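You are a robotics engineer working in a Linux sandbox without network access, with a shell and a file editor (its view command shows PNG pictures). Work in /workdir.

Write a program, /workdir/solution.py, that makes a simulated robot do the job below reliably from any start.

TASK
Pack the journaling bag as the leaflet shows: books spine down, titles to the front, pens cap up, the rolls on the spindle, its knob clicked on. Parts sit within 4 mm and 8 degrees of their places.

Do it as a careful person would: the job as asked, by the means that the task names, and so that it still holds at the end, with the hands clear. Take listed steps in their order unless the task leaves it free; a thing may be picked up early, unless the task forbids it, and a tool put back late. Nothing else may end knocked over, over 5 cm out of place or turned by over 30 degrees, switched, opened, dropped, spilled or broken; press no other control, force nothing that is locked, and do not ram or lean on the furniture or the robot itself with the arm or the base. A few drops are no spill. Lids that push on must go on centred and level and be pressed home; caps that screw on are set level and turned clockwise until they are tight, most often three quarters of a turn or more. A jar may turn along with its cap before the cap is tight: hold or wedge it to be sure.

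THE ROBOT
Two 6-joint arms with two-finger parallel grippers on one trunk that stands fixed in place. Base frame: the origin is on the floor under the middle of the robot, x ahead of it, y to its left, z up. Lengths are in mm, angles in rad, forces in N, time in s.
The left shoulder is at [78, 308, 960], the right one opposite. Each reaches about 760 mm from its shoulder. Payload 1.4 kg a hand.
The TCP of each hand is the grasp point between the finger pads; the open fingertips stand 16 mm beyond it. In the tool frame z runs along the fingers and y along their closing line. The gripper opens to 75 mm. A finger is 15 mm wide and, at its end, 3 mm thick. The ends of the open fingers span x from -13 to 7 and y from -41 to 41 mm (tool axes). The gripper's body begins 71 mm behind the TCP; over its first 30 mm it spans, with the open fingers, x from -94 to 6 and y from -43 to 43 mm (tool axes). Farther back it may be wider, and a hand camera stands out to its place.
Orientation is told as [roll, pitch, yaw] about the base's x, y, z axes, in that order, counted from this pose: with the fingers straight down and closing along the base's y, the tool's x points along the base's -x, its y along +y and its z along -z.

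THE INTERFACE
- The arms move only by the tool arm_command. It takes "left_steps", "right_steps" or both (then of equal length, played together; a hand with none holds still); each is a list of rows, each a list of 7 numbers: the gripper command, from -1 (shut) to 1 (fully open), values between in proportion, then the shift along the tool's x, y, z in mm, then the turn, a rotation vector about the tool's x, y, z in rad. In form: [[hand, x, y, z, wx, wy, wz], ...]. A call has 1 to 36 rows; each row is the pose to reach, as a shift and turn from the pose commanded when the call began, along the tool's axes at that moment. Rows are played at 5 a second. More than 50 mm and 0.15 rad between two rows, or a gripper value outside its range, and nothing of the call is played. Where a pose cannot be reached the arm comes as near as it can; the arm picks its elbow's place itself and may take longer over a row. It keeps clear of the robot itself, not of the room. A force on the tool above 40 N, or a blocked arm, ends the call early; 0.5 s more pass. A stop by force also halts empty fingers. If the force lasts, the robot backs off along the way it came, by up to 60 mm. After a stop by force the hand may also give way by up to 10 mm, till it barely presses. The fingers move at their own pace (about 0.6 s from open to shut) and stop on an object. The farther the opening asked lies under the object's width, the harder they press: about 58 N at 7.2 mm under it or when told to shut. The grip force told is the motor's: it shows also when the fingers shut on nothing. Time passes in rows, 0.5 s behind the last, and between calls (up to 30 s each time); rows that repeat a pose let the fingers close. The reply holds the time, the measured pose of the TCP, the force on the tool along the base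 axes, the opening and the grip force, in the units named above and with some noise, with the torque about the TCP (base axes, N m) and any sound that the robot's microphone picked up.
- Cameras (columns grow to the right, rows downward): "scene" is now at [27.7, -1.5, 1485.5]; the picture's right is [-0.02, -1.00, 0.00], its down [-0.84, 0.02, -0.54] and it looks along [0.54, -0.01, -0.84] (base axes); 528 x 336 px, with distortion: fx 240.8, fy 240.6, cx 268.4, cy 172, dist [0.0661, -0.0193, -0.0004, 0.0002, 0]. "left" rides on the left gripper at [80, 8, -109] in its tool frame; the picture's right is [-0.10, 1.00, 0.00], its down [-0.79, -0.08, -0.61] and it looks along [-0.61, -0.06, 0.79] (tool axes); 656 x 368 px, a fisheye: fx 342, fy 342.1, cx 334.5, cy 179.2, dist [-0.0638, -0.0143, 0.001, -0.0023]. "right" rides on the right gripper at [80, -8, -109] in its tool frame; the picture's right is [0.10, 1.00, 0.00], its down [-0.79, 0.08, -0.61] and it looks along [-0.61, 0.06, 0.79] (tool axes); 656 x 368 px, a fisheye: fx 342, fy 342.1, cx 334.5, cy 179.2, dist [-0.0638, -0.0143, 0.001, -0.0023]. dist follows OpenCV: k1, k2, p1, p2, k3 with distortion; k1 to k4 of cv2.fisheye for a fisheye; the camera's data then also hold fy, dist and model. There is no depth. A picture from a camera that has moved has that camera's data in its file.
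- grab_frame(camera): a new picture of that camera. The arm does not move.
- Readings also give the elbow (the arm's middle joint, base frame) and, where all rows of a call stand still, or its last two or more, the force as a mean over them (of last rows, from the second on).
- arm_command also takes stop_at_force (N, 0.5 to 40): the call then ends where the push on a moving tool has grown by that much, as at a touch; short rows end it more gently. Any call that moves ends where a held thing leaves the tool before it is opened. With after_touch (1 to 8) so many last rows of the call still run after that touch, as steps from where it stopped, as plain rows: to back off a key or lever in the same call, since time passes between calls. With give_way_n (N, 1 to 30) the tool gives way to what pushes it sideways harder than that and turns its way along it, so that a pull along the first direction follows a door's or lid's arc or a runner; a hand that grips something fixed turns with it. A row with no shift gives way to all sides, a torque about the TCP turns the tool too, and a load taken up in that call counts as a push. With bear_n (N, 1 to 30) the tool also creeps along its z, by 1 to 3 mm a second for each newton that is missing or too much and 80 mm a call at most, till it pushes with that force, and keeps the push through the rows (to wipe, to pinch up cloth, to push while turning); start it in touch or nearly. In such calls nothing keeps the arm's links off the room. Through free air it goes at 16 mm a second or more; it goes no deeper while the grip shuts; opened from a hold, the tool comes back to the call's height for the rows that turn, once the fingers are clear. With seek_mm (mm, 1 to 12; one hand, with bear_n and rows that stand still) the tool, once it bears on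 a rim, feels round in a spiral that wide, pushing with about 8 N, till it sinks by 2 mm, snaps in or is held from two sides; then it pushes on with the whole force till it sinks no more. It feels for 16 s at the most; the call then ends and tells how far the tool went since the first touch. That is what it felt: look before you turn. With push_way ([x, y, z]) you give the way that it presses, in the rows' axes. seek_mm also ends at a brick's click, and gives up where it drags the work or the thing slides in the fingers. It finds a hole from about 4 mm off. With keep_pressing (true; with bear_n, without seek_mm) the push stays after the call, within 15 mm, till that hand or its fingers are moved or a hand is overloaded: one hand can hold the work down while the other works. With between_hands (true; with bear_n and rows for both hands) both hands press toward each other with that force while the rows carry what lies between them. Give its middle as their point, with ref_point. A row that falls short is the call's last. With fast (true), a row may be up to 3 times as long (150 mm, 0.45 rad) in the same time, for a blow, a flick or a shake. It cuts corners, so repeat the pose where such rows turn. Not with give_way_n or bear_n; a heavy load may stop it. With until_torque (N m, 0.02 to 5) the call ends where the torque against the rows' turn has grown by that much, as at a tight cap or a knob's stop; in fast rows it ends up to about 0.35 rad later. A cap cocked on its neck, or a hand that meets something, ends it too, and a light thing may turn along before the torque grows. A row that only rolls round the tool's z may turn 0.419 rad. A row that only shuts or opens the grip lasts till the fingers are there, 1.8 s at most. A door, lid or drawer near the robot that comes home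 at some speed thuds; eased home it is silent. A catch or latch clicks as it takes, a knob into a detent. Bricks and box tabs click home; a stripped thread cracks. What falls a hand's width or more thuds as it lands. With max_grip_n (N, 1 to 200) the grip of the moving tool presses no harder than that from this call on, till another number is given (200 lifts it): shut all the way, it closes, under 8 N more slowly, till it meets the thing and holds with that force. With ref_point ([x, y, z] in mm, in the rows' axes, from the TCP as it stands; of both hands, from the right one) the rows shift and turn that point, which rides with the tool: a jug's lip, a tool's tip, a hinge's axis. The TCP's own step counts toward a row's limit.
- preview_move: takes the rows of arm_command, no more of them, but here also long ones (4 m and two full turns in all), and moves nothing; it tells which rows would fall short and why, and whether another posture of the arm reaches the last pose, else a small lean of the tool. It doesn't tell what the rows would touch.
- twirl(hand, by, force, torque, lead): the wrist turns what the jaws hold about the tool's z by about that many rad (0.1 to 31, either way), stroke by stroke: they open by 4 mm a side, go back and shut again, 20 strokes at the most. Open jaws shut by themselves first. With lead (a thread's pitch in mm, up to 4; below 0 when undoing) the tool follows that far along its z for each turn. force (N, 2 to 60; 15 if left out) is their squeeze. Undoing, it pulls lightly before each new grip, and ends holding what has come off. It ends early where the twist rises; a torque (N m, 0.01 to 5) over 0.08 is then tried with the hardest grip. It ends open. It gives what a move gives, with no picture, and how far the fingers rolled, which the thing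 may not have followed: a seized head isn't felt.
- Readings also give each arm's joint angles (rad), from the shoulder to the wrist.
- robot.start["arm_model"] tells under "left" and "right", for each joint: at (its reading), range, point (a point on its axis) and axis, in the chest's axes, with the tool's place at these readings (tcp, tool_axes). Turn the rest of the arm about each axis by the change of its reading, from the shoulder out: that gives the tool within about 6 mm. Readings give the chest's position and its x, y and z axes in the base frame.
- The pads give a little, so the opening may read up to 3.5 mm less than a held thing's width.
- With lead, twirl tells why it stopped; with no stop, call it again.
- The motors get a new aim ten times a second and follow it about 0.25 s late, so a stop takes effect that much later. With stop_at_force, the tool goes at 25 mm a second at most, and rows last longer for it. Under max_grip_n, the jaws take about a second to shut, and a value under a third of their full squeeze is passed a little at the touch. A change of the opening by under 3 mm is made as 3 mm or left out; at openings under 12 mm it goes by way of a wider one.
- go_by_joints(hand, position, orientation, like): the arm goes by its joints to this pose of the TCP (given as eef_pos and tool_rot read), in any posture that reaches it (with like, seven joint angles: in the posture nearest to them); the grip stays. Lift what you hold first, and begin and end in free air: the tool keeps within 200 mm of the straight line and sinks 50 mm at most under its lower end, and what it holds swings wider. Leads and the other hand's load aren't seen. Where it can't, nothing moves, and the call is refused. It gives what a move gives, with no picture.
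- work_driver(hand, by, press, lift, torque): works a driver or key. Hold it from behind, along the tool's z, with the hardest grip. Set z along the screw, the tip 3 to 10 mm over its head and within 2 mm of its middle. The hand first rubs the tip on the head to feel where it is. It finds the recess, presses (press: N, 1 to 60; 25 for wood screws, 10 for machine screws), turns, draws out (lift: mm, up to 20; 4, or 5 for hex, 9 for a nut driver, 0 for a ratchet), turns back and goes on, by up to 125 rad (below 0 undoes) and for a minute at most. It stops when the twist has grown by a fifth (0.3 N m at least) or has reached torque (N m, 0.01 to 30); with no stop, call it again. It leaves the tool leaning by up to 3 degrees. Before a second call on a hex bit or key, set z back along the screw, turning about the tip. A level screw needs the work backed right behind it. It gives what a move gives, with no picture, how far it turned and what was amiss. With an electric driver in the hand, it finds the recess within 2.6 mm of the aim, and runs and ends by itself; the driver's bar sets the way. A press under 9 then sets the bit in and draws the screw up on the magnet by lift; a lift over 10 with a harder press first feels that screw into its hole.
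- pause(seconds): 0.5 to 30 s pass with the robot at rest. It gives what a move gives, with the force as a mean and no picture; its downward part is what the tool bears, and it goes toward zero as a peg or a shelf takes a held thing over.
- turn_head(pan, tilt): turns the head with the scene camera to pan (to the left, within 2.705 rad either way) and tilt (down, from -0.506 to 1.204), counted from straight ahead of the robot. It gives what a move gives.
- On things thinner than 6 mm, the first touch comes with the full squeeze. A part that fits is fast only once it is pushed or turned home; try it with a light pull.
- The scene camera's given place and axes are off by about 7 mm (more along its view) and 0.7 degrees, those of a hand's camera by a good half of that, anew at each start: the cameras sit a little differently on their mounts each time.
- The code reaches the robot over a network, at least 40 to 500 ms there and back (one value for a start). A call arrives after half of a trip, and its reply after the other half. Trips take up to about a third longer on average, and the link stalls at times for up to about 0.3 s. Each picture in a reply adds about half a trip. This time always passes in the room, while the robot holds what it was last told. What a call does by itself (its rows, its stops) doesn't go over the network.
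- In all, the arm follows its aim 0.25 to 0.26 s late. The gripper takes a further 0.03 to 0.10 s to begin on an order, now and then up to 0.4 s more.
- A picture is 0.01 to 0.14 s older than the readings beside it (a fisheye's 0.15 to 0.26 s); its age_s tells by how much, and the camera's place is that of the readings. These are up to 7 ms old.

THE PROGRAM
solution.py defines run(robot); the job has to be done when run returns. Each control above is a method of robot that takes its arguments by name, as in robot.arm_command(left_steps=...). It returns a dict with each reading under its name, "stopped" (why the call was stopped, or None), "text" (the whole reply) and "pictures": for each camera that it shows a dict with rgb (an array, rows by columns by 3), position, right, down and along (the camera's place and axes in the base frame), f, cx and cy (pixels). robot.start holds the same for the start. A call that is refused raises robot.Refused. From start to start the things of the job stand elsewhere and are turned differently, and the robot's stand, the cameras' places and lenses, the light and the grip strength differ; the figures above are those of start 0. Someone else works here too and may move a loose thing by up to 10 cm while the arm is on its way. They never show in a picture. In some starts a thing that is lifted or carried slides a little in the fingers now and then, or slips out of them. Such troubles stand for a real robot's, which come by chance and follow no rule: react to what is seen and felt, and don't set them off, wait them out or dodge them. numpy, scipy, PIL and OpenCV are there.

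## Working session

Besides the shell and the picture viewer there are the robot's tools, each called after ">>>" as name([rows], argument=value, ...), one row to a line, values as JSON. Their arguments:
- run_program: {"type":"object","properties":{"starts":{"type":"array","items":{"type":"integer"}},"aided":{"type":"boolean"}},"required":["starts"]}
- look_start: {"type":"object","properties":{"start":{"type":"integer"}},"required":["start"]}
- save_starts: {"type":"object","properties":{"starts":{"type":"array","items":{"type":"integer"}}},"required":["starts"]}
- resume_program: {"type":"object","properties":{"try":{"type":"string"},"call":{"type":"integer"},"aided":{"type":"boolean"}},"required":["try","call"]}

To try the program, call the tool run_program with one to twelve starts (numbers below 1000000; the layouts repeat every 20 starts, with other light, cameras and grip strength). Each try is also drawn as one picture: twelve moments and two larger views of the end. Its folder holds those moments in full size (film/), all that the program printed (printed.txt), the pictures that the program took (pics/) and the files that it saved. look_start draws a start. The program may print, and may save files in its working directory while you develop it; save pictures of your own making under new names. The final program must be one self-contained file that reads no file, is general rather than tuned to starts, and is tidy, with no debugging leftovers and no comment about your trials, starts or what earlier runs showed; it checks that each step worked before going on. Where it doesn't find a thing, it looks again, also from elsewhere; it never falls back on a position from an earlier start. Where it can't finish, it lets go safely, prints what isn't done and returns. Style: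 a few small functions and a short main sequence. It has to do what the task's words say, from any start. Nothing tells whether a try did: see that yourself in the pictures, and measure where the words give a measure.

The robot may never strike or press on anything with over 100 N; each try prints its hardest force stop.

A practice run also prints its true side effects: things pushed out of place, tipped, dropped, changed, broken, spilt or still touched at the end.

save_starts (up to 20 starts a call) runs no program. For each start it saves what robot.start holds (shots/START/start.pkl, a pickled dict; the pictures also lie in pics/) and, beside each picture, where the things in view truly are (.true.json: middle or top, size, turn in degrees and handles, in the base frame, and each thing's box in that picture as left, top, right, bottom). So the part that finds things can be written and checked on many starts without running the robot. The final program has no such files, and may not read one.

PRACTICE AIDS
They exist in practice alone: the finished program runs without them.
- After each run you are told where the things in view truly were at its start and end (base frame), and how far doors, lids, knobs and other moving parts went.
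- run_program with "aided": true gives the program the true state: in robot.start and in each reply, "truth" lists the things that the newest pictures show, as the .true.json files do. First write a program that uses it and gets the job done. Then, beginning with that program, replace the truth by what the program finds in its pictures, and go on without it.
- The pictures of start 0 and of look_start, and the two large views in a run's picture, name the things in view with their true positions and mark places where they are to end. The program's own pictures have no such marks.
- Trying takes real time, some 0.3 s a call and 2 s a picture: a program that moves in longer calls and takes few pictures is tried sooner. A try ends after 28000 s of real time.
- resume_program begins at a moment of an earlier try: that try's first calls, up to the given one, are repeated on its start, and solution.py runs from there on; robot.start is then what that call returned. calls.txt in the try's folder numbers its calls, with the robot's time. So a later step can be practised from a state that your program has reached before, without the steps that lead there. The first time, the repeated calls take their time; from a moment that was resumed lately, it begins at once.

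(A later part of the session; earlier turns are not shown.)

```bash
cd /workdir; cat src/p4_belief.py src/p5_vision.py
```

```text
# ---------------------------------------------------------------- what is known, and how well

def sigmas(along, up, tip, turn):
    """Standard deviations of a pose: sideways, upward, tipping and turning."""
    return np.array([along, along, up, tip, tip, turn], float)


def covariance(spread):
    """A spread is a row of standard deviations, or a matrix whose columns are such steps."""
    root = np.diag(spread) if np.ndim(spread) == 1 else spread
    return root @ root.T


class Belief:
    """A Kalman filter over the errors of all nodes: arms, cameras and things."""

    def __init__(self):
        self.cov, self.nodes = np.zeros((0, 0)), []

    def enrol(self, node, spread):
        count = len(self.cov)
        self.cov = np.pad(self.cov, (0, len(spread)))
        self.nodes.append(node)
        slots = np.arange(count, count + len(spread))
        self.fade(slots, spread)
        return slots

    def fade(self, slots, spread, keep=0.0):
        """Keep only a share of what is known of some numbers."""
        self.cov[slots] *= keep
        self.cov[:, slots] *= keep
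        self.loosen(slots, np.sqrt(1 - keep ** 2) * np.asarray(spread))

    def loosen(self, slots, spread):
        self.cov[np.ix_(slots, slots)] += covariance(spread)

    def spread_of(self, slope):
        return slope @ self.cov @ slope.T

    def fuse(self, slope, info, pull, final=True):
        """Take in a measurement of `slope @ errors`, given as information matrix and vector.
        One that isn't final only moves the estimates."""
        link = self.cov @ slope.T
        gain = link @ inverse(np.eye(len(info)) + info @ slope @ link)
        if final:
            self.cov -= gain @ info @ link.T
            self.cov = (self.cov + self.cov.T) / 2
        for node in self.nodes:
            node.absorb(gain[node.slots] @ pull)


class Node:
    """A frame with an uncertain pose on its carrier, or in the room where it has none."""

    def __init__(self, belief, local, spread, carrier=None):
        self.belief, self.local, self.carrier = belief, local, carrier
        self.slots = belief.enrol(self, spread)

    @property
    def pose(self):
        return self.local if self.carrier is None else self.carrier.pose @ self.local

    def slope(self):
        """How the pose, in its own axes, depends on the belief's errors."""
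        slope = np.zeros((6, len(self.belief.cov)))
        slope[:, self.slots] = np.eye(6)
        return slope if self.carrier is None else slope + adjoint(inverse(self.local)) @ self.carrier.slope()

    def slope_from(self, other):
        return self.slope() - adjoint(inverse(self.pose) @ other.pose) @ other.slope()

    def absorb(self, step):
        self.local = self.local @ pose_of(step)

    def put(self, local, spread, carrier=None):
        self.local, self.carrier = local, carrier
        self.belief.fade(self.slots, spread)

    def loosen(self, spread):
        self.belief.loosen(self.slots, spread)


class Thing(Node):
    """A node with a shape; its origin lies at its foot, with x along its length and y to its back."""

    def __init__(self, belief, name, shape):
        super().__init__(belief, np.eye(4), np.zeros(6))
        self.name, self.shape, self.found, self.ever_found = name, shape, False, False
        self.rest = None        # its carrier and its pose there when it was picked up

    def put(self, local, spread, carrier=None):
        super().put(local, spread, carrier)
        self.found = self.ever_found = True


class ArmModel:
    """Where a tool truly is for its joint readings. The unknowns are joint offsets, the base's
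    place, sag under gravity, play in the first joint and a small rest that changes along the way."""
    WANDER = np.array([0.5, 0.5, 0.5, 0.003, 0.003, 0.003])
    SPREAD = np.r_[[0.035] * 6, 4, 4, 4, 0.02, 0.02, 0.01, [0.015] * 4, 0.002, WANDER]

    def __init__(self, belief, side):
        self.belief, self.side = belief, side
        self.errors = np.zeros(len(self.SPREAD))
        self.errors[16] = -0.0027
        self.slots = belief.enrol(self, self.SPREAD)
        self.joints, self.swing, self.pose = None, 0.0, None

    def true_pose(self, joints, errors=None):
        errors = self.errors if errors is None else errors
        shoulder, elbow, wrist, tool = link_frames(self.side, joints)
        hand = apply(tool, [(-44, 0, -100)])[..., 0, :]
        outward = spin(2, self.side * joints[..., 0])[..., :3, :2]
        out = [np.einsum('...i,...ij->...j', p - arm_base(self.side)[:3, 3], outward)
               for p in (elbow[..., :3, 3], wrist[..., :3, 3], hand)]
        levers = np.stack([out[0][..., 0] + out[2][..., 0], out[2][..., 0] - out[0][..., 0],
                           out[2][..., 0] - out[1][..., 0], out[2][..., 1]], -1) / (700, 400, 200, 200)
        bent = joints + errors[..., :6]
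        bent[..., 1:5] += levers * errors[..., 12:16]
        bent[..., 0] += self.swing * errors[..., 16]
        base = arm_base(self.side)
        return base @ pose_of(errors[..., 6:12]) @ inverse(base) @ forward(self.side, bent) @ pose_of(errors[..., 17:])

    def joints_for(self, pose):
        """The joint readings at which the tool truly has this pose."""
        aim = pose
        for _ in range(4):
            joints = backward(self.side, aim)
            aim = forward(self.side, joints) @ inverse(self.true_pose(joints)) @ pose
        return backward(self.side, aim)

    def read(self, reading):
        joints = backward(self.side, reading)
        if self.joints is not None:
            way = np.linalg.norm(step_of(inverse(forward(self.side, self.joints)) @ reading) * (1, 1, 1, 200, 200, 200))
            keep = np.exp(-max(way - 0.3, 0) / 150)
            self.errors[17:] *= keep
            self.belief.fade(self.slots[17:], self.WANDER, keep)
            self.swing = np.clip(self.swing + (joints[0] - self.joints[0]) / 0.0027, -1, 1)
        self.joints, self.pose = joints, self.true_pose(joints)

    def slope(self):
        nudges = np.diag(self.SPREAD * 1e-3)
        slope = np.zeros((6, len(self.belief.cov)))
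        slope[:, self.slots] = step_of(inverse(self.pose) @ self.true_pose(self.joints, self.errors + nudges)).T / nudges.diagonal()
        return slope

    def absorb(self, step):
        self.errors += step
        self.pose = self.true_pose(self.joints)


# ---------------------------------------------------------------- fitting outlines to pictures

TONE_AXES = np.array([[0.3, 1.8, 0.9], [0.5, -1.8, 0.9], [0.2, 0.0, -1.8]], np.float32)
MODEL_ERROR = np.diag(np.square([0.12, 0.12, 0.25, 0.002, 0.002, 0.001]))
RANDOM = np.random.default_rng(0)


def tone(rgb):
    """Brightness and two colour differences; their contrasts don't depend on exposure or colour cast."""
    return np.log(np.asarray(rgb, np.float32) + 12) @ TONE_AXES


def grid(*ticks):
    return np.stack(np.meshgrid(*ticks), -1).reshape(-1, len(ticks))


def lookup(image, pixels, method=cv2.INTER_LINEAR):
    pixels = pixels.astype(np.float32)
    rows = pixels.reshape(-1, pixels.shape[-2], 2)
    values = [cv2.remap(image, rows[i:i + 30000], None, method, borderMode=cv2.BORDER_REPLICATE)
              for i in range(0, len(rows), 30000)]
    return np.concatenate(values).reshape(pixels.shape[:-1] + image.shape[2:])


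def given_pose(picture):
    pose = shift(*picture['position'])
    pose[:3, :3] = Rotation.from_matrix(np.c_[picture['right'], picture['down'], picture['along']]).as_matrix()
    return pose


@functools.lru_cache(maxsize=5)
def layers_of(view):
    """A view's colours and tones with the grain smoothed out, and its tones smoothed more."""
    rgb = cv2.GaussianBlur(np.asarray(view.picture['rgb'], np.float32), (0, 0), 0.6)
    return rgb, tone(rgb), cv2.GaussianBlur(tone(view.picture['rgb']), (0, 0), 1.1)


class View:
    """A picture with the pose it was taken from, and the shapes and poses of the hands in it."""
    COARSE = np.array([164, 92])        # the size of its depth map

    def __init__(self, picture, pose, hands):
        self.picture, self.pose, self.hands = picture, pose, hands
        self.lens, self.fisheye = np.array(picture['dist'], float), picture['model'] == 'fisheye'
        self.focal, self.middle = np.array([picture['f'], picture['fy']]), np.array([picture['cx'], picture['cy']])
        self.size, self.depths = np.array(picture['rgb'].shape[1::-1]), None
        self.shown, self.missed = [], []        # the things that it bears out, and those that it doesn't

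    def project(self, points):
        """The pixels of points given in the camera's axes."""
        across, k = np.linalg.norm(points[..., :2], axis=-1, keepdims=True) + 1e-9, self.lens
        angle = np.arctan2(across, points[..., 2:])
        if self.fisheye:
            radius = angle * np.polyval([k[3], k[2], k[1], k[0], 1], np.minimum(angle, 1.2) ** 2)
        else:
            radius = np.tan(np.minimum(angle, 1.2))
            radius = radius * np.polyval([k[4], k[1], k[0], 1], np.minimum(radius, 1.8) ** 2)
        return points[..., :2] / across * radius * self.focal + self.middle

    def rays(self, pixels):
        """The directions in the room that pixels look along."""
        angles = np.linspace(0, 1.05, 50)
        radii = (self.project(np.c_[np.sin(angles), 0 * angles, np.cos(angles)]) - self.middle)[:, 0] / self.focal[0]
        offsets = (pixels - self.middle) / self.focal
        angle = np.interp(np.linalg.norm(offsets, axis=1), radii, angles)[:, None]
        return np.c_[unit(offsets) * np.sin(angle), np.cos(angle)] @ self.pose[:3, :3].T

    def screen(self, scene):
        """Work out how far the view reaches at and round each pixel before a hand or a shape of the scene is in the way."""
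        pixels = (grid(*map(np.arange, self.COARSE)) + 0.5) * self.size / self.COARSE - 0.5
        depth, colour = cast(self.hands + scene, self.pose[:3, 3], self.rays(pixels))
        depth = np.where((colour == TABLE_COLOUR).all(1), FAR, depth) * self.shows(pixels, 2)
        self.depths = cv2.erode(depth.reshape(self.COARSE[::-1]).astype(np.float32), np.ones((3, 3)), borderValue=0)

    def depth_at(self, pixels):
        return lookup(self.depths, (pixels + 0.5) * np.float32(self.COARSE / self.size) - 0.5, cv2.INTER_NEAREST)

    def sharpness(self, points):
        """From 0 to 1: how well the view shows some points of the room."""
        points = apply(inverse(self.pose), points)
        distance, pixels = np.linalg.norm(points, axis=-1), self.project(points)
        return (self.depth_at(pixels) > distance - 10) * self.shows(pixels) * np.minimum(1, 330 / distance) ** 4

    def shows(self, pixels, border=3):
        inside = ((pixels > border) & (pixels < self.size - 1 - border)).all(-1)
        return inside & (np.linalg.norm((pixels - self.middle) / self.focal, axis=-1) < (0.93 if self.fisheye else 2))


def dot(a, b):
    return np.einsum('...i,...i', a, b)


def agreement(inner, outer, own, expected):
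    """From 0 to 1: how much the tones on both sides of an edge show the contrast expected there,
    or the thing's own tone against some other background, or at least some contrast."""
    seen, due = inner - outer, dot(expected, expected)
    power = dot(seen, seen)
    contrast = np.exp(-(power + due - 2 * dot(seen, expected)) / (0.15 + 0.9 * due))
    leeway = 1 / (np.float32([0.7, 0.1, 0.1]) + np.float32([0, 0.25, 0.25]) * dot(own[..., 1:], own[..., 1:])[..., None])
    colour = np.exp(-dot((inner - own) ** 2, leeway)) - np.exp(-dot((outer - own) ** 2, leeway))
    like = np.maximum(np.maximum(contrast, 0.8 * colour), 0.45 * power / (power + 0.05))
    return like * power / (power + 0.003 + 0.03 * np.minimum(due, 1))


class Outline:
    """The edges that a shape should show in a view, with the contrast expected across each."""

    def __init__(self, view, shape, pose, scene, most=500):
        self.view, self.seen_as = view, inverse(view.pose) @ pose
        eye = inverse(self.seen_as)[:3, 3]
        points, runs = np.swapaxes(shape.contours(eye), 0, 1)
        pixels = self.project(points)
        along = self.project(points + runs) - pixels
        length = np.linalg.norm(along, axis=1) * view.shows(pixels)
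        gap = max(2.5, length.sum() / most / 2)
        picked = np.diff(np.floor(np.cumsum(length) / gap), prepend=0) > 0
        points, runs, pixels, along = points[picked], runs[picked], pixels[picked], along[picked]
        normals = unit(along[:, ::-1] * (1, -1))
        aside = unit(np.cross(points - eye, runs))
        aside *= 1.5 / (((self.project(points + aside) - pixels) * normals).sum(1, keepdims=True) + 1e-9)
        sights = apply(pose, np.vstack([points, points + aside, points - aside])) - view.pose[:3, 3]
        depth, colour = cast([(shape, pose), *view.hands, *scene], view.pose[:3, 3], unit(sights))
        depth, tones = depth.reshape(3, -1), tone(colour).reshape(3, -1, 3)
        inward = np.where(depth[1] < depth[2], 1, -1).astype(np.float32)[:, None]
        own, expected = np.where(inward > 0, tones[1], tones[2]), (tones[1] - tones[2]) * inward
        distance, normals = np.linalg.norm(points - eye, axis=1), normals * inward
        strength = np.linalg.norm(expected, axis=1)
        kept = (depth[0] > distance - 1) & (depth.min(0) > distance - 40) & (strength > 0.08)
        self.points, self.pixels, self.normals, self.expected = points[kept], pixels[kept], normals[kept], expected[kept]
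        self.own, self.distance, self.weights = own[kept], distance[kept], np.tanh(strength[kept] / 0.4) * gap / 2.5
        self.length = self.weights.sum() * 2.5
        lens = np.stack([self.project(self.points + 0.1 * axis) - self.pixels for axis in np.eye(3)], -1) / 0.1
        self.slopes = np.concatenate([lens, -lens @ skew(self.points)], -1)     # pixels per step of the pose

    def project(self, points):
        return self.view.project(apply(self.seen_as, points))

    def moved(self, steps):
        return self.pixels.astype(np.float32) + np.tensordot(steps, self.slopes, (1, 2)).astype(np.float32)

    def rate(self, steps):
        """How well the picture bears out each edge after each of some steps of the pose."""
        pixels, aside = self.moved(steps), 1.7 * self.normals.astype(np.float32)
        _, _, soft = layers_of(self.view)
        return agreement(lookup(soft, pixels + aside), lookup(soft, pixels - aside), self.own, self.expected)

    def match(self, step, reach):
        """How far the picture's edges lie from the outline after a step, and how like it they are."""
        along = np.arange(-reach - 1.5, reach + 1.6, 0.5)
        strips = self.moved(step[None])[0, :, None] + self.normals[:, None] * along[:, None]
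        rgb, tones = [lookup(layer, strips) for layer in layers_of(self.view)[:2]]
        like = agreement(tones[:, 6:], tones[:, :-6], self.own[:, None], self.expected[:, None])
        rise = np.linalg.norm(rgb[:, 2:] - rgb[:, :-2], axis=-1)
        before, peak, after = rise[:, 1:-3], rise[:, 2:-2], rise[:, 3:-1]
        like = like * ((peak >= before) & (peak > after))
        best = np.arange(len(like)), (like * np.sqrt(peak) * np.exp(-(along[3:-3] / reach) ** 2)).argmax(1)
        fraction = (before - after)[best] / np.minimum((before + after - 2 * peak)[best], -1e-6)
        return along[3:-3][best[1]] + 0.25 * np.clip(fraction, -1, 1), like[best]


def align(view, shape, pose, spread, scene):
    """The step of the pose, within its covariance, after which the outline fits best."""
    values, vectors = np.linalg.eigh(spread)
    root, best = vectors * np.sqrt(np.maximum(values, 0)), np.zeros(6)
    for scale in (1.4, 0.5, 0.2, 0.08):
        outline = Outline(view, shape, pose @ pose_of(root @ best), scene, most=200)
        if len(outline.weights) < 8:
            break
        effect = np.einsum('nij,ni->nj', outline.slopes, outline.normals) @ root * scale
        pixels = np.linalg.svd(effect, compute_uv=False) / np.sqrt(len(effect))
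        if pixels[0] < 0.6:
            break
        tries = RANDOM.normal(size=(int(min(60 * np.prod(1 + pixels), 6000)), 6)) * scale
        tries[0] = 0
        fit = outline.rate(tries @ root.T) @ outline.weights / outline.weights.sum()
        best = best + tries[(fit - 0.003 * np.square(best + tries).sum(1)).argmax()]
    return root @ best


@dataclass
class Fit:
    """An outline's fit: the step to the pose seen, what the picture tells of that step, the share
    of the outline that was found (if strict, in the direction where it is least), and its length in pixels."""
    step: np.ndarray
    info: np.ndarray
    pull: np.ndarray
    quality: float
    length: float


def fit_outline(view, shape, pose, spread, scene, strict=False):
    start = align(view, shape, pose, spread, scene)
    outline = Outline(view, shape, pose @ pose_of(start), scene)
    if len(outline.weights) < 8:
        return Fit(start, np.zeros((6, 6)), np.zeros(6), 0.0, 0.0)
    effect, step = np.einsum('nij,ni->nj', outline.slopes, outline.normals), np.zeros(6)
    for reach in (3.0, 2.0, 1.5, 1.5):
        offsets, like = outline.match(step, reach)
        offsets = offsets + effect @ step
        for _ in range(3):
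            miss = offsets - effect @ step
            weights = like / (1 + (miss / (0.3 * reach)) ** 2) / 0.6 ** 2
            info = effect.T * weights @ effect
            pull = effect.T * weights @ offsets + info @ start
            step = spread @ np.linalg.solve(np.eye(6) + info @ spread, pull) - start
    found = like * np.exp(-miss ** 2 / (0.8 + np.square(0.3 * view.focal[0] / outline.distance))) * outline.weights
    quality, ways = found.sum() / outline.weights.sum(), unit(effect[:, :2])
    if strict:
        quality = eigvalsh(ways.T * found @ ways + 5 * quality * np.eye(2), ways.T * outline.weights @ ways + 5 * np.eye(2))[0]
    # A slim shape's size in the picture tells little of its distance.
    sight = (inverse(outline.seen_as)[:3, 3] - shape.centre) * max(0.6 / np.median(shape.high - shape.low) - 0.004, 0)
    damping = inverse(np.eye(6) + info @ (MODEL_ERROR + covariance(np.r_[sight, 0, 0, 0][:, None])))
    return Fit(start + step, damping @ info, damping @ pull, quality, outline.length)


class Patch:
    """How a shape and the table round it should look in a view."""

    def __init__(self, view, shape, pose):
        self.view, eye = view, view.pose[:3, 3]
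        corners = view.project(apply(inverse(view.pose) @ pose, hull(*[solid.corners for solid in shape.solids])))
        rim = cv2.convexHull(corners.astype(np.float32))
        border = 0.2 * np.sqrt(cv2.contourArea(rim)) + 1
        self.gap = border / 2.5
        pixels = grid(*[np.arange(low - border, high + border, self.gap) for low, high in zip(corners.min(0), corners.max(0))])
        rays = view.rays(pixels[[cv2.pointPolygonTest(rim, pixel, True) > -border for pixel in pixels.tolist()]])
        self.distance, colour = cast([(shape, pose)], eye, rays)
        self.points, self.tones = apply(inverse(view.pose), eye + rays * self.distance[:, None]), tone(colour)

    def seek(self, reach, fineness):
        """The shift along the table, up to `reach` either way, after which the picture is most like
        the patch; that likeness, up to 1; and the share of the patch that is in sight."""
        view = self.view
        pixels = view.project(self.points)
        slopes = np.stack([view.project(self.points + way) - pixels for way in view.pose[:2, :3]])
        count = 2 * reach * np.linalg.norm(slopes[:, 0], axis=1).max() * fineness / self.gap
        shifts = grid(*[np.linspace(-reach, reach, int(count) + 2)] * 2)
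        pixels = pixels.astype(np.float32) + np.tensordot(shifts.astype(np.float32), slopes.astype(np.float32), 1)
        weights = (view.depth_at(pixels) > self.distance - 10).astype(np.float32)
        seen, count = lookup(layers_of(view)[2], pixels) * weights[..., None], weights.sum(1) + 1e-3
        own, other = weights @ self.tones, seen.sum(1)
        shared = seen.reshape(len(seen), -1) @ self.tones.ravel() - dot(own, other) / count
        power = weights @ dot(self.tones, self.tones) + dot(seen, seen).sum(1) - (dot(own, own) + dot(other, other)) / count
        like, share = 2 * shared / (power + 1e-3 * count + 1e-3), count / len(self.tones)
        best = (like * np.minimum(share, 0.8)).argmax()
        return shift(*shifts[best]), like[best], share[best]


def search(view, shape, region, stances, cell, within):
    """The best pose of a shape on the table for each of its stances and each cell of a region (x from, to,
    y from, to) that lies within some distance of the camera, as a list of score and pose."""
    found = []
    for middle in grid(*[np.arange(low + cell / 2, high + cell / 2, cell) for low, high in (region[:2], region[2:])]):
        sight = apply(inverse(view.pose), [(*middle, TABLE_Z)])
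        distance = np.linalg.norm(sight)
        if distance < within and view.shows(view.project(sight), -0.3 * cell * view.focal[0] / distance)[0]:
            for pose in on_table(*middle, 0) @ stances:
                move, like, share = Patch(view, shape, pose).seek(cell / 2, 1)
                found.append((like * min(share, 0.8), move @ pose))
    return found


def best_views(views, shape, pose):
    """The views that show a shape at a pose best, with weights that add up to less than 1."""
    samples = apply(pose, shape.skin[::len(shape.skin) // 30 + 1])
    weights = np.array([view.sharpness(samples).mean() for view in views])
    best = np.argsort(-weights)[:min(4, np.count_nonzero(weights))]
    return [(views[i], weights[i] / (weights[best].sum() + 0.1)) for i in best]


def appraise(views, shape, pose, scene):
    """From 0 to 1: how well some views bear out a shape near a pose on the table; and the pose seen."""
    total, poses = 0.0, [(0.0, pose)]
    for view, weight in best_views(views, shape, pose):
        seen = Patch(view, shape, pose).seek(10, 2)[0] @ pose
        upright = adjoint(inverse(seen) @ shift(*seen[:3, 3])) * sigmas(2, 1, 0.005, 0.25)
        fit = fit_outline(view, shape, seen, covariance(upright), scene)
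        seen = seen @ pose_of(fit.step)
        score = (2 * fit.quality + Patch(view, shape, seen).seek(1, 2)[1]) / 3
        total += weight * score
        poses.append((weight * score ** 3, seen))
    return total, max(poses, key=lambda entry: entry[0])[1]


def retrace(views, shape, pose, scene):
    """From 0 to 1: how well the edges in some views, be they ever so faint, run along a shape's outline near a pose."""
    total, steps = 0.0, np.pad(grid(*[np.arange(-10.0, 11)] * 2), ((0, 0), (0, 4)))
    for view, weight in best_views(views, shape, pose):
        outline = Outline(view, shape, pose, scene, most=100)
        if len(outline.weights) >= 8:
            down, across = np.gradient(cv2.GaussianBlur(layers_of(view)[1][..., 0], (0, 0), 0.4))
            ways = cv2.GaussianBlur(np.dstack([across ** 2 - down ** 2, 2 * across * down, across ** 2 + down ** 2]), (0, 0), 0.8)
            ways, (x, y) = lookup(ways, outline.moved(steps)), outline.normals.T
            total += weight * (dot(ways[..., :2], np.c_[x * x - y * y, 2 * x * y]) / (ways[..., 2] + 0.012 ** 2)).mean(1).max()
    return total
```

```bash
cd /workdir; cat src/p6_arms.py src/p7_paths.py
```

```text
# ---------------------------------------------------------------- driving an arm

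JOINT_RANGE = np.array([[-2.5, -1.45, 0.45, -1.41, 0.1, -1.98], [2.9, 2.0, 2.9, 1.41, 3.04, 1.98]])
FRICTION = np.array([4, 15, 9, 7, 6, 6]) / 1000     # how far each joint trails its command
SAG = np.array([10, 20, 15, 30, 30, 15]) / 1000      # the most that it hangs back beyond that
STIFFNESS = np.array([80, 80, 80, 10, 10, 10])       # N m per rad
WIDE_OPEN = 75.0
PAD = 8.0           # the middle of the finger pads lies this far beyond the TCP


class Mishap(Exception):
    """A step did not go as it should; `thing` is the one whose place is in doubt since."""

    def __init__(self, message, thing=None):
        super().__init__(message)
        self.thing = thing


def way_along(poses):
    """The way gone along a row of poses; a turn counts as at the end of a long lever."""
    steps = step_of(inverse(poses[:-1]) @ poses[1:])
    return np.r_[0, np.cumsum(np.maximum(np.linalg.norm(steps[:, :3], axis=1), 330 * np.linalg.norm(steps[:, 3:], axis=1)))]


class Arm(ArmModel):
    """An arm with its gripper and camera. The joint angles last commanded, `aim`, lead those
    that are meant by the `trail` of friction and by the `sag` that is left."""

    def __init__(self, robot, belief, name):
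        super().__init__(belief, 1 if name == 'right' else -1)
        self.robot, self.name, self.parked = robot, name, False
        self.held, self.gripped, self.snapped = None, 0.0, False
        self.note(robot.start)
        self.mount = inverse(forward(self.side, self.joints)) @ given_pose(robot.start['pictures'][name])
        self.camera = Node(belief, self.mount, [2, 2, 4, 0.005, 0.005, 0.005], self)
        self.asked = WIDE_OPEN
        self.relax()
        robot.go_by_joints(hand=name, position=robot.start[name + '_eef_pos'], orientation=robot.start[name + '_tool_rot'],
                           like=robot.start[name + '_joint angles'])       # makes the command known

    @property
    def shape(self):
        return gripper_shape(self.side, round(self.opening, 1))

    @property
    def meant(self):
        return self.aim - self.trail - self.sag

    @property
    def range(self):
        """The joints' range as they read it; the wrist's stop lies where it truly is."""
        return JOINT_RANGE - np.eye(6)[3] * max(self.errors[3], -0.04)

    @property
    def has_dropped(self):
        return self.held is not None and (self.opening < 0.6 * self.gripped or 'left the tool' in (self.reply['stopped'] or ''))

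    def leeway(self, joints):
        return np.minimum(joints - self.range[0], self.range[1] - joints).min(-1)

    def relax(self):
        self.aim, self.trail, self.sag = self.joints, np.zeros(6), np.zeros(6)

    def unload(self):
        self.held, self.trail, self.sag = None, self.aim - self.joints, np.zeros(6)

    def note(self, reply):
        reading = shift(*reply[self.name + '_eef_pos'])
        reading[:3, :3] = Rotation.from_euler('xyz', reply[self.name + '_tool_rot']).as_matrix()
        self.read(reading @ DOWN)
        self.reply, self.opening = reply, reply[self.name + '_gripper_width']
        self.force = np.array(reply[self.name + '_force'])
        self.snapped |= any(sound in str(reply.get('heard')) for sound in ('snap', 'click'))

    def play(self, path, **options):
        """Command joint angles row by row. Tells whether all were played."""
        for rows in np.array_split(path, (len(path) + 35) // 36):
            steps = step_of(inverse(forward(self.side, self.aim)) @ forward(self.side, rows))
            steps = np.c_[np.full(len(rows), self.asked / WIDE_OPEN * 2 - 1), steps]
            self.note(self.robot.arm_command(**{self.name + '_steps': steps.tolist()}, **options))
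            self.aim = rows[-1]
            if self.reply['stopped']:
                self.relax()
                return False
        return True

    def paced(self, path, pace):
        """Rows along a path of joint angles, `pace` apart, that start and end gently."""
        path = np.vstack([self.meant, path])
        way = way_along(forward(self.side, path)) + 1e-6 * np.arange(len(path))
        count = int(way[-1] / pace) + 3
        speed = np.minimum(np.minimum(np.arange(count), np.arange(count)[::-1]) + 1, 3)
        return np.stack([np.interp(np.cumsum(speed) / speed.sum() * way[-1], way, joint) for joint in path.T], 1)

    def follow(self, path, pace=32.0, touching=False):
        """Go along a path of joint angles, with each joint led by as much as it trails. Unless the
        tool is to touch something, it has to get there, and what it falls short by is learnt."""
        rows, leads = self.paced(np.clip(path, *self.range), pace), []
        for move in np.diff(np.vstack([self.meant, rows]), axis=0):
            self.trail = np.clip(self.trail + 3 * move, -FRICTION, FRICTION)
            leads.append(self.trail + self.sag)
        rows = rows + leads
        played = self.play(np.vstack([rows, rows[-1]]))
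        if self.has_dropped:
            raise Mishap(f'the {self.held.name} has slipped out')
        if not played:
            raise Mishap(f'the {self.name} arm was stopped')
        if not touching:
            if np.linalg.norm((forward(self.side, self.meant) - forward(self.side, self.joints))[:3, 3]) > (32 if self.held else 22):
                raise Mishap(f'the {self.name} arm is held up')
            lag = self.aim - self.joints
            self.trail = np.where(np.abs(self.trail) < FRICTION, np.clip(lag - self.sag, -FRICTION, FRICTION), self.trail)
            self.sag = np.clip(self.sag + 0.75 * (lag - self.trail - self.sag), -SAG, SAG)
            self.trail = lag - self.sag

    def bearing(self, joints, point, give):
        """Joint angles with which a point of the tool bears straight down, without pushing aside,
        on what it rests on; with nothing under it, it would sink by `give`."""
        heights = apply(forward(self.side, joints[:, None] + 1e-3 * np.eye(7, 6, -1)), [point])[..., 0, 2]
        levers = (heights[:, 1:] - heights[:, :1]) / 1e-3
        return joints - levers / STIFFNESS * (give / dot(levers, levers / STIFFNESS))[:, None]

    def set_grip(self, opening, **options):
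        self.asked = float(np.clip(opening, 0, WIDE_OPEN))
        self.play(np.tile(self.aim, (3, 1)), **options)

    def photo(self):
        picture = self.robot.grab_frame(camera=self.name)['pictures'][self.name]
        self.read(given_pose(picture) @ inverse(self.mount))
        return picture


# ---------------------------------------------------------------- keeping clear of things

MARGIN = 22.0       # the room kept round the hand on its way
LEANS = np.linspace(0, 1, 30) ** 2


@dataclass
class Block:
    """A box to keep clear of: its frame, its low and high corner, and the radius of its upright edges."""
    pose: np.ndarray
    low: tuple
    high: tuple
    rounding: float = 0.0

    def room(self, balls):
        middle, half = apply(self.pose, [np.add(self.low, self.high) / 2])[0], np.subtract(self.high, self.low) / 2
        extent = np.abs(self.pose[:3, :3]) @ half + 40
        near = np.flatnonzero(balls[:, 2] - balls[:, 3] < middle[2] + extent[2])
        for axis in (1, 0):
            near = near[np.abs(balls[near, axis] - middle[axis]) - balls[near, 3] < extent[axis]]
        x, y, z = (np.abs((balls[near, :3] - middle) @ self.pose[:3, :3]) - half + (self.rounding, self.rounding, 0)).T
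        return near, beyond(beyond(x, y) - self.rounding, z) - balls[near, 3]


TABLE = Block(np.eye(4), (160, -2000, 0), (2000, 2000, TABLE_Z))
TRUNK = [Block(np.eye(4), (-200, -450, 0), (160, 450, 870)), Block(np.eye(4), (-70, -50, 0), (30, 50, 1600), 50),
         *[Block(shift(60, y), (-55, -55, 0), (55, 55, 1000), 55) for y in (-300, 300)]]


def blocks_of(thing):
    """Blocks that hold a thing; the bag's are its deck, walls and spindle."""
    if thing.name == 'leaflet':
        return [Block(thing.pose @ pose, (0, 0, 0), size) for pose, size, _ in LEAFLET]
    bodies = thing.shape.solids[1:-1] if thing.name == 'bag' else [thing.shape]
    return [Block(thing.pose, body.low * (1, 1, 0), body.high, (body.high - body.low)[:2].min() / 2 * body.round) for body in bodies]


class Clutter:
    """Whatever else stands on the table: the space that no view has shown to be empty."""
    LOW, HIGH, CELL = np.array([240, -800, TABLE_Z + 10]), np.array([900, 800, TABLE_Z + 240]), 10
    TALLEST = 17        # in cells

    def __init__(self):
        self.points = np.stack(np.meshgrid(*map(np.arange, self.LOW, self.HIGH, [self.CELL] * 3), indexing='ij'), -1)
        self.seen, self.empty = np.zeros((2, *self.points.shape[:3]), np.int16)
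        self.vacant = np.zeros(self.points.shape[:2], bool)
        self.update([])

    def carve(self, view):
        """Count as empty what lies before a known thing or the bare table; clutter is paler or less red than that."""
        points = apply(inverse(view.pose), self.points.reshape(len(self.points), -1, 3))
        pixels, tones = view.project(points), layers_of(view)[2]
        depth = view.depth_at(pixels)
        seen = (depth + 15 > np.linalg.norm(points, axis=-1)) & view.shows(pixels)
        table = lookup(tones, pixels)[:, ::self.seen.shape[2]][(seen & (depth == FAR))[:, ::self.seen.shape[2]]]
        if len(table) < 300:
            return
        paler, redder, yellower = np.moveaxis(tones - np.median(table, 0), -1, 0)
        bare = cv2.erode(np.uint8((redder + yellower > -0.3 + 0.6 * np.maximum(paler - 0.3, 0)) & (redder < 0.7)), np.ones((5, 5)))
        self.seen += seen.reshape(self.seen.shape)
        self.empty += (seen & ((depth < FAR) | (lookup(bare, pixels) > 0))).reshape(self.seen.shape)

    def update(self, blocks):
        """Work out how far it is to the clutter from everywhere; the blocks of known things are no part of it."""
        ground = np.pad(self.points[:, :, :1], ((0, 0), (0, 0), (0, 0), (0, 1)))
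        self.vacant |= clearance(ground, blocks) < 22
        solid = (self.empty < 2) & (3 * self.empty <= self.seen)
        heights = np.cumprod(ndimage.uniform_filter(solid.astype(np.float32), 3) > 0.4, -1).sum(-1) * ~self.vacant
        heights = ndimage.grey_opening(ndimage.grey_closing(np.minimum(heights, self.TALLEST), 3), 3)
        free = np.arange(solid.shape[2]) >= heights[..., None]
        self.distances = ndimage.distance_transform_edt(free) * self.CELL - self.CELL / 2 if not free.all() else FAR * free

    def room(self, balls):
        inside = np.clip(balls[:, :3], self.LOW, self.HIGH)
        distance = ndimage.map_coordinates(self.distances, (inside - self.LOW).T / self.CELL, order=1, mode='nearest')
        return slice(None), distance + np.linalg.norm(balls[:, :3] - inside, axis=1) - balls[:, 3]


def clearance(balls, obstacles):
    """The least room between sets of balls (x, y, z, radius) and obstacles; more than 40 mm counts as 40."""
    flat = balls.reshape(-1, 4).astype(np.float32)
    room = np.full(len(flat), 40.0)
    for obstacle in obstacles:
        near, left = obstacle.room(flat)
        room[near] = np.minimum(room[near], left)
    return room.reshape(balls.shape[:-1]).min(-1, initial=40.0)


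def beyond(a, b):
    """The distance from a corner, given those from its two faces."""
    return np.hypot(np.maximum(a, 0), np.maximum(b, 0)) + np.minimum(np.maximum(a, b), 0)


@functools.cache
def hand_balls(side, opening):
    """Balls that fill the fingers, the palm, the wrist and the camera, in the tool's axes."""
    balls = []
    for z in (14.5, 10, 4, -2, -9, -17, -26, -37, -50):
        far, inner, outer = [np.interp(-z, [-cut[0] for cut in FINGER], [cut[k] for cut in FINGER]) for k in (1, 2, 3)]
        radius = (outer - inner) / 2
        balls += [(x, way * (opening / 2 + inner + radius), z, radius) for way in (-1, 1)
                  for x in np.linspace(far + radius, 6 - radius, int((6 - far) / (2 * radius + 3)) + 2)]
    balls += [(x, y, -83, 20) for x in (-76, -44, -12) for y in (-30, 0, 30)]
    balls += [(-44, 0, -125, 40), (-44, 0, -170, 45), (80, -8 * side, -115, 26), (40, 0, -130, 20)]
    return np.array(balls)


def carried(poses, balls):
    return np.concatenate([apply(poses, balls[:, :3]), np.broadcast_to(balls[:, 3:], poses.shape[:-2] + (len(balls), 1))], -1)


def arm_balls(arm, joints, opening, load=None):
    """Balls that fill the forearm, the hand and what it holds, for each set of joint angles."""
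    _, elbow, wrist, _ = link_frames(arm.side, joints)
    hand = hand_balls(arm.side, round(opening))
    if load is not None:
        skin = load.shape.skin[::len(load.shape.skin) // 150 + 1]
        hand = np.vstack([hand, np.c_[apply(load.local, skin), np.zeros(len(skin))]])
    return np.concatenate([carried(arm.true_pose(joints), hand), carried(wrist, np.array([(0, 0, 0, 50), (0, 0, -50, 50)])),
                           carried(elbow, np.array([(x, 0, 60, 50) for x in (120, 180)]))], -2)


def reach_for(arm, poses, pivot, leans):
    """Joint angles for tool poses, and how far each had to lean. Where the reach runs out, the tool
    leans outward about a pivot that rides with it, by the first of the leans that will do."""
    pivots = np.einsum('...ij,...j', poses[..., :3, :3], pivot) + poses[..., :3, 3]
    outward = shift(*pivots.T) @ spin(2, np.arctan2(*(pivots - arm_base(arm.side)[:3, 3]).T[1::-1]))
    joints, leant = np.full((len(poses), 6), 9.0), np.zeros(len(poses))
    for lean in leans:
        short = np.flatnonzero(arm.leeway(joints) < 0)
        if len(short):
            tried = arm.joints_for(outward[short] @ spin(1, -lean) @ inverse(outward[short]) @ poses[short])
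            better = arm.leeway(tried) > arm.leeway(joints[short]) - 1e-9
            joints[short[better]], leant[short[better]] = tried[better], lean
    return joints, leant


def column(arm, pose, heights):
    """Joint angles for the tool at some heights above a pose; it leans about the foot of what it holds."""
    pivot = (0, 0, PAD) if arm.held is None else arm.held.local[:3, 3]
    joints, _ = reach_for(arm, shift(z=np.array(heights, float)) @ pose, pivot, LEANS)
    return np.clip(joints, *arm.range)


def route(arm, goal, obstacles):
    """A path of joint angles up as far as needed, across, and down toward a tool pose for as long
    as there is room all round."""
    heights = np.arange(0, 300, 10.0)
    ends = [column(arm, pose, heights) for pose in (arm.true_pose(arm.meant), goal)]
    rooms = [clearance(arm_balls(arm, end, arm.asked, arm.held), obstacles) for end in ends]
    free = [np.flatnonzero(room >= min(MARGIN, room.max())) for room in rooms]
    best = -np.inf, None
    for up, down in sorted(itertools.product(*[np.r_[levels[::3], levels[-1]] for levels in free]), key=sum):
        across = np.linspace(ends[0][up], ends[1][down], int(np.abs(ends[0][up] - ends[1][down]).max() / 0.04) + 2)
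        room = clearance(arm_balls(arm, across, arm.asked, arm.held), obstacles).min()
        if room > best[0]:
            best = room, np.vstack([ends[0][:up], across, ends[1][free[1][0]:down][::-1]])
        if room >= MARGIN:
            break
    return best[1]


def vantage(arm, target, close, obstacles, used=()):
    """A tool pose whose camera sees a target clear of the fingers, from above or, for a close
    look, at a slant; if possible from elsewhere than in the views used."""
    distance, best_slant = (230, 0.5) if close else (320, 0.0)
    slant, way, roll, stretch = grid(np.radians([0, 12, 24, 36, 48, 60]), np.radians(np.arange(0, 360, 30)),
                                     np.radians(np.arange(0, 360, 24)), [1, 1.2, 1.45]).T
    sights = shift(*target) @ spin(2, way) @ spin(1, slant) @ spin(2, roll) @ DOWN @ shift(z=-distance * stretch)
    poses = sights @ spin(1, 0.3) @ shift(*-arm.mount[:3, 3])
    joints = arm.joints_for(poses)
    able = np.flatnonzero(arm.leeway(joints) > 0.03)
    if not len(able):
        return None
    eyes, joints = sights[able, :3, 3], joints[able]
    lines = np.pad(np.linspace(target, eyes, 30, axis=1)[:, 3:], ((0, 0), (0, 0), (0, 1)))
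    costs = 4 * (1 - np.cos(slant[able] - best_slant)) + 0.1 * joints[:, 5] ** 2 + 3 * (stretch[able] - 1)
    costs += np.maximum(MARGIN + 5 - clearance(arm_balls(arm, joints, WIDE_OPEN), obstacles), 0)
    costs += 2.5 * (clearance(lines, obstacles[2:]) < 3) + RANDOM.uniform(0, 0.3, len(costs))
    for view in used:
        costs += 2 * np.exp(-np.square(eyes - view.pose[:3, 3]).sum(1) / 110 ** 2)
    return poses[able[costs.argmin()]] if costs.min() < 12 else None


# ---------------------------------------------------------------- choosing how to hold a part

@dataclass
class Grips:
    """Ways to hold a part: the tool's poses in the part's axes, the widths gripped, and how awkward each is."""
    poses: np.ndarray
    widths: np.ndarray
    costs: np.ndarray


@functools.cache
def grips_for(shape):
    poses, widths, costs = [], [], []
    height, skin = shape.high[2], shape.skin[::len(shape.skin) // 600 + 1]
    depths = [depth for depth in (9, 14, 22, 35, 50) if depth < height - 25] or [4]
    for turn, depth in itertools.product(spin(2, np.arange(1 if shape.round else 4) * np.pi / 2), depths):
        length, width, _ = np.ptp(apply(inverse(turn), shape.edges[shape.edges[:, 0, 2] > height - depth - 9, 0]), axis=0)
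        for aside, tilt in itertools.product(np.unique(np.linspace(-1, 1, 5) * (length > 60) * (length / 2 - 14)),
                                             np.radians(np.arange(-90, 91, 7.5)) if width < 45 else ()):
            pose = turn @ shift(aside, 0, height - depth) @ spin(1, tilt) @ DOWN @ shift(z=-PAD)
            x, _, z = apply(inverse(pose), skin).T
            if ((z < -55) & (x > -102) & (x < 14)).any() or (np.hypot(x - 80, z + 115) < 34).any():
                continue
            foot = apply(inverse(pose), [(0, 0, 0)])[0]
            unseen = length < 60 and (80 - foot[0]) / (109 + foot[2]) < 0.17
            poses.append(pose), widths.append(width)
            costs.append(1.5 * tilt ** 2 + (aside / 55) ** 2 + 0.4 * (depth < 14) + (height - depth) / 100 + 1.5 * unseen + 0.5 * (width > 1.2 * length))
    return Grips(np.array(poses), np.array(widths), np.array(costs))


def rate_holds(arm, grips, poses, obstacles, depth, slack, gaps=None):
    """For each grip: what it costs to hold a part at the best of some poses, `depth` down in a hole,
    with the fingers `slack` wider; that pose; and the gap by which the hand has to stay above it.
    With gaps the part is set down, without it is picked up."""
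    table, clutter, *others = obstacles
    tools = (poses[None] @ grips.poses[:, None]).reshape(-1, 4, 4)
    feet, widths = np.repeat(inverse(grips.poses)[:, :3, 3], len(poses), 0), np.repeat(grips.widths.round(), len(poses))
    leans = np.array([0, 0.025, 0.05, 0.075]) * (3 if gaps is None and depth == 0 else 1)
    pivots, gaps = (np.array([0, 0, PAD]), [0]) if gaps is None else (feet, gaps)
    above, _ = reach_for(arm, shift(z=depth + 10.0) @ tools, feet, [0, leans[-1] + 0.04])
    costs = np.full((len(tools), len(gaps)), np.inf)
    for k, gap in enumerate(gaps):
        joints, lean = reach_for(arm, shift(z=gap) @ tools, pivots, leans)
        for width in np.unique(widths):
            able = (arm.leeway(joints) >= 0) & (arm.leeway(above) >= 0) & (widths == width)
            if able.any():
                balls = arm_balls(arm, joints[able], width + slack)
                room = np.where(clearance(balls, [table]) > 0, clearance(balls, others), -1)
                costs[able, k] = (np.exp((4 - room) / 3) + 30 * (room < 0) + gap / 12 + 2.5 * lean[able] / leans[-1]
                                  + np.exp(-arm.leeway(joints[able]) / 0.08)
                                  + np.minimum(np.exp((12 - clearance(balls, [clutter])) / 6), 15))
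    costs = costs.reshape(len(grips.poses), -1)
    return costs.min(1), poses[costs.argmin(1) // len(gaps)], np.array(gaps)[costs.argmin(1) % len(gaps)]
```

```bash
cd /workdir; cat src/p8_room.py
```

```text
# ---------------------------------------------------------------- finding and following the things

CARRIERS = ('bag', 'rack', 'block')
WORK_AREA = (180, 780, -650, 650)
SURE = 0.3          # an outline counts as found when this share of it shows


def leading(guesses, count, apart):
    """The best few of some scored poses, each some way apart from the better ones."""
    poses = []
    for _, pose in sorted(guesses, key=lambda guess: -guess[0]):
        if len(poses) < count and all(np.linalg.norm(pose[:2, 3] - other[:2, 3]) >= apart for other in poses):
            poses.append(pose)
    return poses


class Room:
    """The robot and what it knows of the things before it."""

    def __init__(self, robot):
        self.robot, self.belief, self.clutter = robot, Belief(), Clutter()
        self.arms = [Arm(robot, self.belief, name) for name in ('left', 'right')]
        self.head = Node(self.belief, np.eye(4), np.zeros(6))
        shapes = {'bag': bag_shape(), 'rack': rack_shape(), 'block': block_shape(), 'leaflet': leaflet_shape()} | part_shapes()
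        self.things = {name: Thing(self.belief, name, shape) for name, shape in shapes.items()}
        self.carriers = [self.things[name] for name in CARRIERS]
        for name, home in homes().items():
            self.stand(self.things[name], self.things[home.carrier], home.pose)

    def stand(self, part, carrier, local):
        """Take a part to stand on the table, or on the bottom of its hole, where it can lean but little."""
        if carrier is None:
            part.put(local, sigmas(4, 0.3, 0.002, 0 if part.shape.round else 0.08))
        else:
            tips = np.minimum(0.025, 0.3 / part.shape.high[1::-1])
            part.put(local, [0.7, 0.7, 0.3, *tips, 0 if part.shape.round else 0.01], carrier)

    def known(self, without=None):
        return [thing for thing in self.things.values() if thing is not without and thing.found
                and (thing.carrier not in self.carriers or thing.carrier.found)]

    def hands(self):
        return [(arm.shape, arm.pose) for arm in self.arms]

    def scene(self, without=None):
        return [(thing.shape, thing.pose) for thing in self.known(without)]

    def blocks(self, without=None):
        return [block for thing in self.known(without) if thing.carrier not in self.arms for block in blocks_of(thing)]

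    def obstacles(self, without=None):
        """All there is to keep clear of; a thing that is lost gets a wide berth."""
        known, berth = self.known(), (100, 100, 0)
        lost = [Block(thing.pose, thing.shape.low - berth, thing.shape.high + berth) for thing in self.things.values() if thing not in known]
        return [TABLE, self.clutter, *TRUNK, *self.blocks(without), *lost]

    # Moving about

    def go(self, arm, goal):
        """Bring a tool to a pose, or as near above it as there is room, with the other arm out of the way."""
        for other in self.arms:
            if other is not arm:
                self.park(other)
        arm.parked = False
        arm.follow(route(arm, goal, self.obstacles()))

    def park(self, arm):
        if not arm.parked:
            arm.follow(route(arm, shift(190, -510 * arm.side, 1050) @ spin(2, -arm.side) @ DOWN, self.obstacles()))
            arm.parked = True

    # Following what has been found

    def fit(self, view, camera, thing, extra=np.zeros(6)):
        view.pose, view.hands = camera.pose, self.hands()
        spread = self.belief.spread_of(thing.slope_from(camera)) + covariance(extra)
        return fit_outline(view, thing.shape, thing.pose, spread, self.scene(thing), strict=thing.name == 'bag')

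    def doubt(self, thing):
        """How far a thing may have been nudged, or have slid in the fingers."""
        if thing.carrier in self.arms:
            along = np.r_[thing.local[:3, 2] * (6, 0, 6), 0, 0, 0]
            return adjoint(inverse(shift(z=-PAD) @ thing.local)) @ np.c_[np.diag([1.5, 0.2, 1.5, 0.003, 0.1, 0.003]), along]
        if thing.carrier is None:
            return sigmas(5, 0, 0, 0 if thing.shape.round else 10 / thing.shape.radius ** 1.1)
        return sigmas(1, 4, 0.03, 0)

    def track(self, view, camera, thing):
        """Bring a thing's pose up to date from a view, and note there whether it is shown or missed."""
        fit, held = self.fit(view, camera, thing), thing.carrier in self.arms
        if fit.length < 60:
            return
        if held or fit.quality < SURE + 0.17:
            other = self.fit(view, camera, thing, self.doubt(thing))
            needed = max(SURE + 0.05, (1.15 if held else 1.25) * fit.quality, fit.quality + 0.08)
            if other.quality > needed and other.length > min(2 * thing.shape.radius + 60, 300):
                thing.loosen(self.doubt(thing))
                fit = other
        if fit.quality > SURE and np.abs(fit.step * (1, 1, 1, 100, 100, 100)).max() > 3:
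            self.belief.fuse(thing.slope_from(camera), fit.info, fit.pull, final=False)
            fit = self.fit(view, camera, thing)
        if fit.quality > SURE:
            self.belief.fuse(thing.slope_from(camera), fit.info, fit.pull)
            view.shown.append(thing)
        elif fit.length > 3 * thing.shape.radius:
            view.missed.append(thing)

    def look(self, arm, *parts):
        """Take a picture with a hand's camera and follow in it the carriers, some parts and the loose things."""
        view = View(arm.photo(), arm.camera.pose, self.hands())
        known = self.known()
        for thing in dict.fromkeys([*self.carriers, *parts, *[thing for thing in known if thing.carrier is None]]):
            if thing in known:
                self.track(view, arm.camera, thing)
        return view

    def look_at(self, target, used=(), *parts, close=False):
        """Look at a point with the nearer of the hands that can, or with the empty one."""
        for arm in sorted(self.arms, key=lambda arm: np.linalg.norm(arm_base(arm.side)[:3, 3] - target) + 150 * arm.parked + 500 * bool(arm.held)):
            pose = vantage(arm, target, close, self.obstacles(), used)
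            if pose is not None:
                self.go(arm, pose)
                return self.chart(self.look(arm, *parts))
        raise Mishap('there is no way to look there')

    def chart(self, view):
        view.screen(self.scene())
        self.clutter.carve(view)
        self.clutter.update(self.blocks())
        return view

    # Finding things

    def find_large(self, things):
        """Find those of some large things that are missing, as the head sees them with what they hold."""
        for pan, tilt in ((0, 1.0), (0.3, 0.9), (-0.3, 0.9), (0, 1.15)):
            missing = [thing for thing in things if not thing.found]
            if not missing:
                return
            for arm in self.arms:
                self.park(arm)
            self.robot.turn_head(pan=pan, tilt=tilt)
            picture = self.robot.grab_frame(camera='scene')['pictures']['scene']
            self.head.put(given_pose(picture), [5, 5, 7, 0.01, 0.01, 0.01])
            view = View(picture, self.head.pose, self.hands())
            for thing in missing:
                self.find_with_load(view, thing)
            self.chart(view)

    def find_with_load(self, view, carrier):
        parts = [part for part in self.things.values() if part.found and part.carrier is carrier]
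        shape = Shape(*carrier.shape.solids, *[solid.moved(part.local) for part in parts for solid in part.shape.solids])
        view.screen(self.scene())
        guesses = search(view, shape, WORK_AREA, spin(2, np.radians(np.arange(0, 360, 12))), 220, FAR)
        spread = covariance(sigmas(12, 7, 0.012, 0.1))
        fit, pose = max([(fit_outline(view, shape, pose, spread, self.scene()), pose) for pose in leading(guesses, 12, 0)],
                        key=lambda entry: entry[0].quality)
        if fit.quality > SURE:
            pose = pose @ pose_of(fit.step)
            carrier.put(on_table(*pose[:2, 3], heading(pose)), sigmas(15, 0.3, 0.002, 0.05))
            self.track(view, self.head, carrier)

    def calibrate(self, arm):
        """Learn the errors of an arm and its camera from views of its fingers and of the carriers."""
        views = []
        for name in ('bag', 'bag', 'rack' if arm.side < 0 else 'block', 'bag'):
            pose = vantage(arm, self.things[name].pose[:3, 3] + (0, 0, 50), False, self.obstacles(), views)
            if pose is None:
                continue
            self.go(arm, pose)
            if not views:
                slope = -adjoint(arm.camera.local) @ arm.camera.slope_from(arm)
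                fit = fit_outline(View(arm.photo(), arm.camera.pose, []), arm.shape, arm.pose, self.belief.spread_of(slope), [])
                if fit.quality > SURE:
                    self.belief.fuse(slope, fit.info, fit.pull)
            views.append(self.chart(self.look(arm)))
        return views

    def sweep(self, spots, views, most):
        """Look over some spots of the table, each time where they have been seen least well. Adds to the views."""
        spots = spots[clearance(np.pad(spots, ((0, 0), (0, 1)))[:, None], self.blocks()) > 14]
        nearness = np.exp(-np.square(spots[:, None] - spots).sum(-1) / 70 ** 2)
        need = 1 - sum((view.sharpness(spots) for view in views), np.zeros(len(spots)))
        for _ in range(most if len(spots) else 0):
            urge = nearness @ np.maximum(need, 0) / nearness.sum(1).max()
            if urge.max() < 0.12:
                break
            views.append(self.look_at(spots[urge.argmax()], views[-3:]))
            need -= views[-1].sharpness(spots) + 0.5 * nearness[urge.argmax()]

    def surroundings(self, centres, reach):
        spots = grid(np.arange(*WORK_AREA[:2], 25.0), np.arange(*WORK_AREA[2:], 25.0), [TABLE_Z + 15])
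        offsets = (spots[:, None, :2] - np.array(centres)[:, :2]) / reach
        return spots[(np.linalg.norm(offsets, axis=-1) < 1).any(1)]

    def survey(self):
        """Find the carriers, get to know both arms, and find the parts that stand loose on the table."""
        self.find_large([self.things['leaflet'], *self.carriers])
        if not all(carrier.found for carrier in self.carriers):
            raise Mishap('the bag, the rack or the block is not to be seen')
        spots, views = self.surroundings([carrier.pose[:3, 3] for carrier in self.carriers], (190, 290)), []
        for arm in self.arms:
            own = self.calibrate(arm)[1:]
            self.sweep(spots[(spots[:, 1] - self.carriers[0].pose[1, 3]) * arm.side < 0], own, 7)
            views += own
        self.find_parts([self.things[name] for name in places() if name not in homes()], views)

    def judge(self, part, views, pose):
        """Appraise a part near a pose. The knob is as brown as the table, so the run of its edges counts as well."""
        if part.name != 'knob':
            return appraise(views, part.shape, pose, self.scene())
        score, pose = appraise(views, lit_knob_shape(), pose, self.scene())
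        return (score + retrace(views, part.shape, pose, self.scene())) / 2, pose

    def find_parts(self, parts, views):
        """Find parts that stand on the table in some views; where these leave doubt, by a closer look."""
        guesses = {part: [] for part in parts}
        for view, part in itertools.product(views, parts):
            stances = spin(2, np.arange(0, 2 * np.pi / places()[part.name].turns - 0.01, np.pi / 4))
            guesses[part] += search(view, lit_knob_shape() if part.name == 'knob' else part.shape, WORK_AREA, stances, 100, 520)
        for part in sorted(parts, key=lambda part: -part.shape.radius):
            free = [pose for pose in leading(guesses[part], 14, 20) if clearance(np.c_[apply(pose, [part.shape.centre]), 0], self.blocks()) > 2]
            ranked = sorted([self.judge(part, views, pose) for pose in free], key=lambda entry: -entry[0])
            for score, pose in ranked[:3]:
                closer = []
                while 0.24 < score < 0.45 and len(closer) < 2:
                    closer.append(self.look_at(apply(pose, [part.shape.centre])[0], closer, close=True))
                    seen, pose = self.judge(part, closer[-1:], pose)
                    score = (score + seen) / 2
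                if score > 0.35:
                    self.stand(part, None, on_table(*pose[:2, 3], heading(pose)))
                    self.clutter.update(self.blocks())
                    break

    def lose(self, thing):
        """Give up a thing's place; a part that has left the hand is first looked for where it stood."""
        if thing.carrier in self.arms:
            thing.carrier, thing.local = thing.rest
        thing.found = False

    def stands_at(self, part, carrier, local):
        """Tells whether a closer look shows a part at a place in a carrier, or on the table."""
        before, views = (part.carrier, part.local), []
        for _ in range(3):
            self.stand(part, carrier, local)
            views.append(self.look_at(apply(part.pose, [part.shape.centre * (1, 1, 1.6)])[0], views, part, close=True))
            if part in views[-1].shown and carrier not in views[-1].missed:
                return True
        (part.carrier, part.local), part.found = before, False
        if sum(carrier in view.missed for view in views) > sum(carrier in view.shown for view in views):
            raise Mishap(f'the {carrier.name} is not where it was', carrier)
        return False

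    def find_again(self, part):
        """Find the carriers that are missing, and a part: first where it was last, then ever farther round."""
        missing = [carrier for carrier in self.carriers if not carrier.found]
        self.find_large(missing)
        for carrier in missing:
            if not carrier.found or carrier not in self.look_at(carrier.pose[:3, 3] + (0, 0, 50)).shown:
                raise Mishap(f'the {carrier.name} is not to be seen', carrier)
        if part.found or part.ever_found and self.stands_at(part, part.carrier, part.local):
            return
        place = places()[part.name]
        for centres, reach, most in (([part.pose[:3, 3]], 130, 4), ([carrier.pose[:3, 3] for carrier in self.carriers], (230, 330), 16)):
            views = []
            self.sweep(self.surroundings(centres, reach), views, most)
            self.find_parts([part], views)
            if part.found or part.rest and self.stands_at(part, self.things[place.carrier], place.pose):
                return
        raise Mishap(f'the {part.name} is not to be seen')
```

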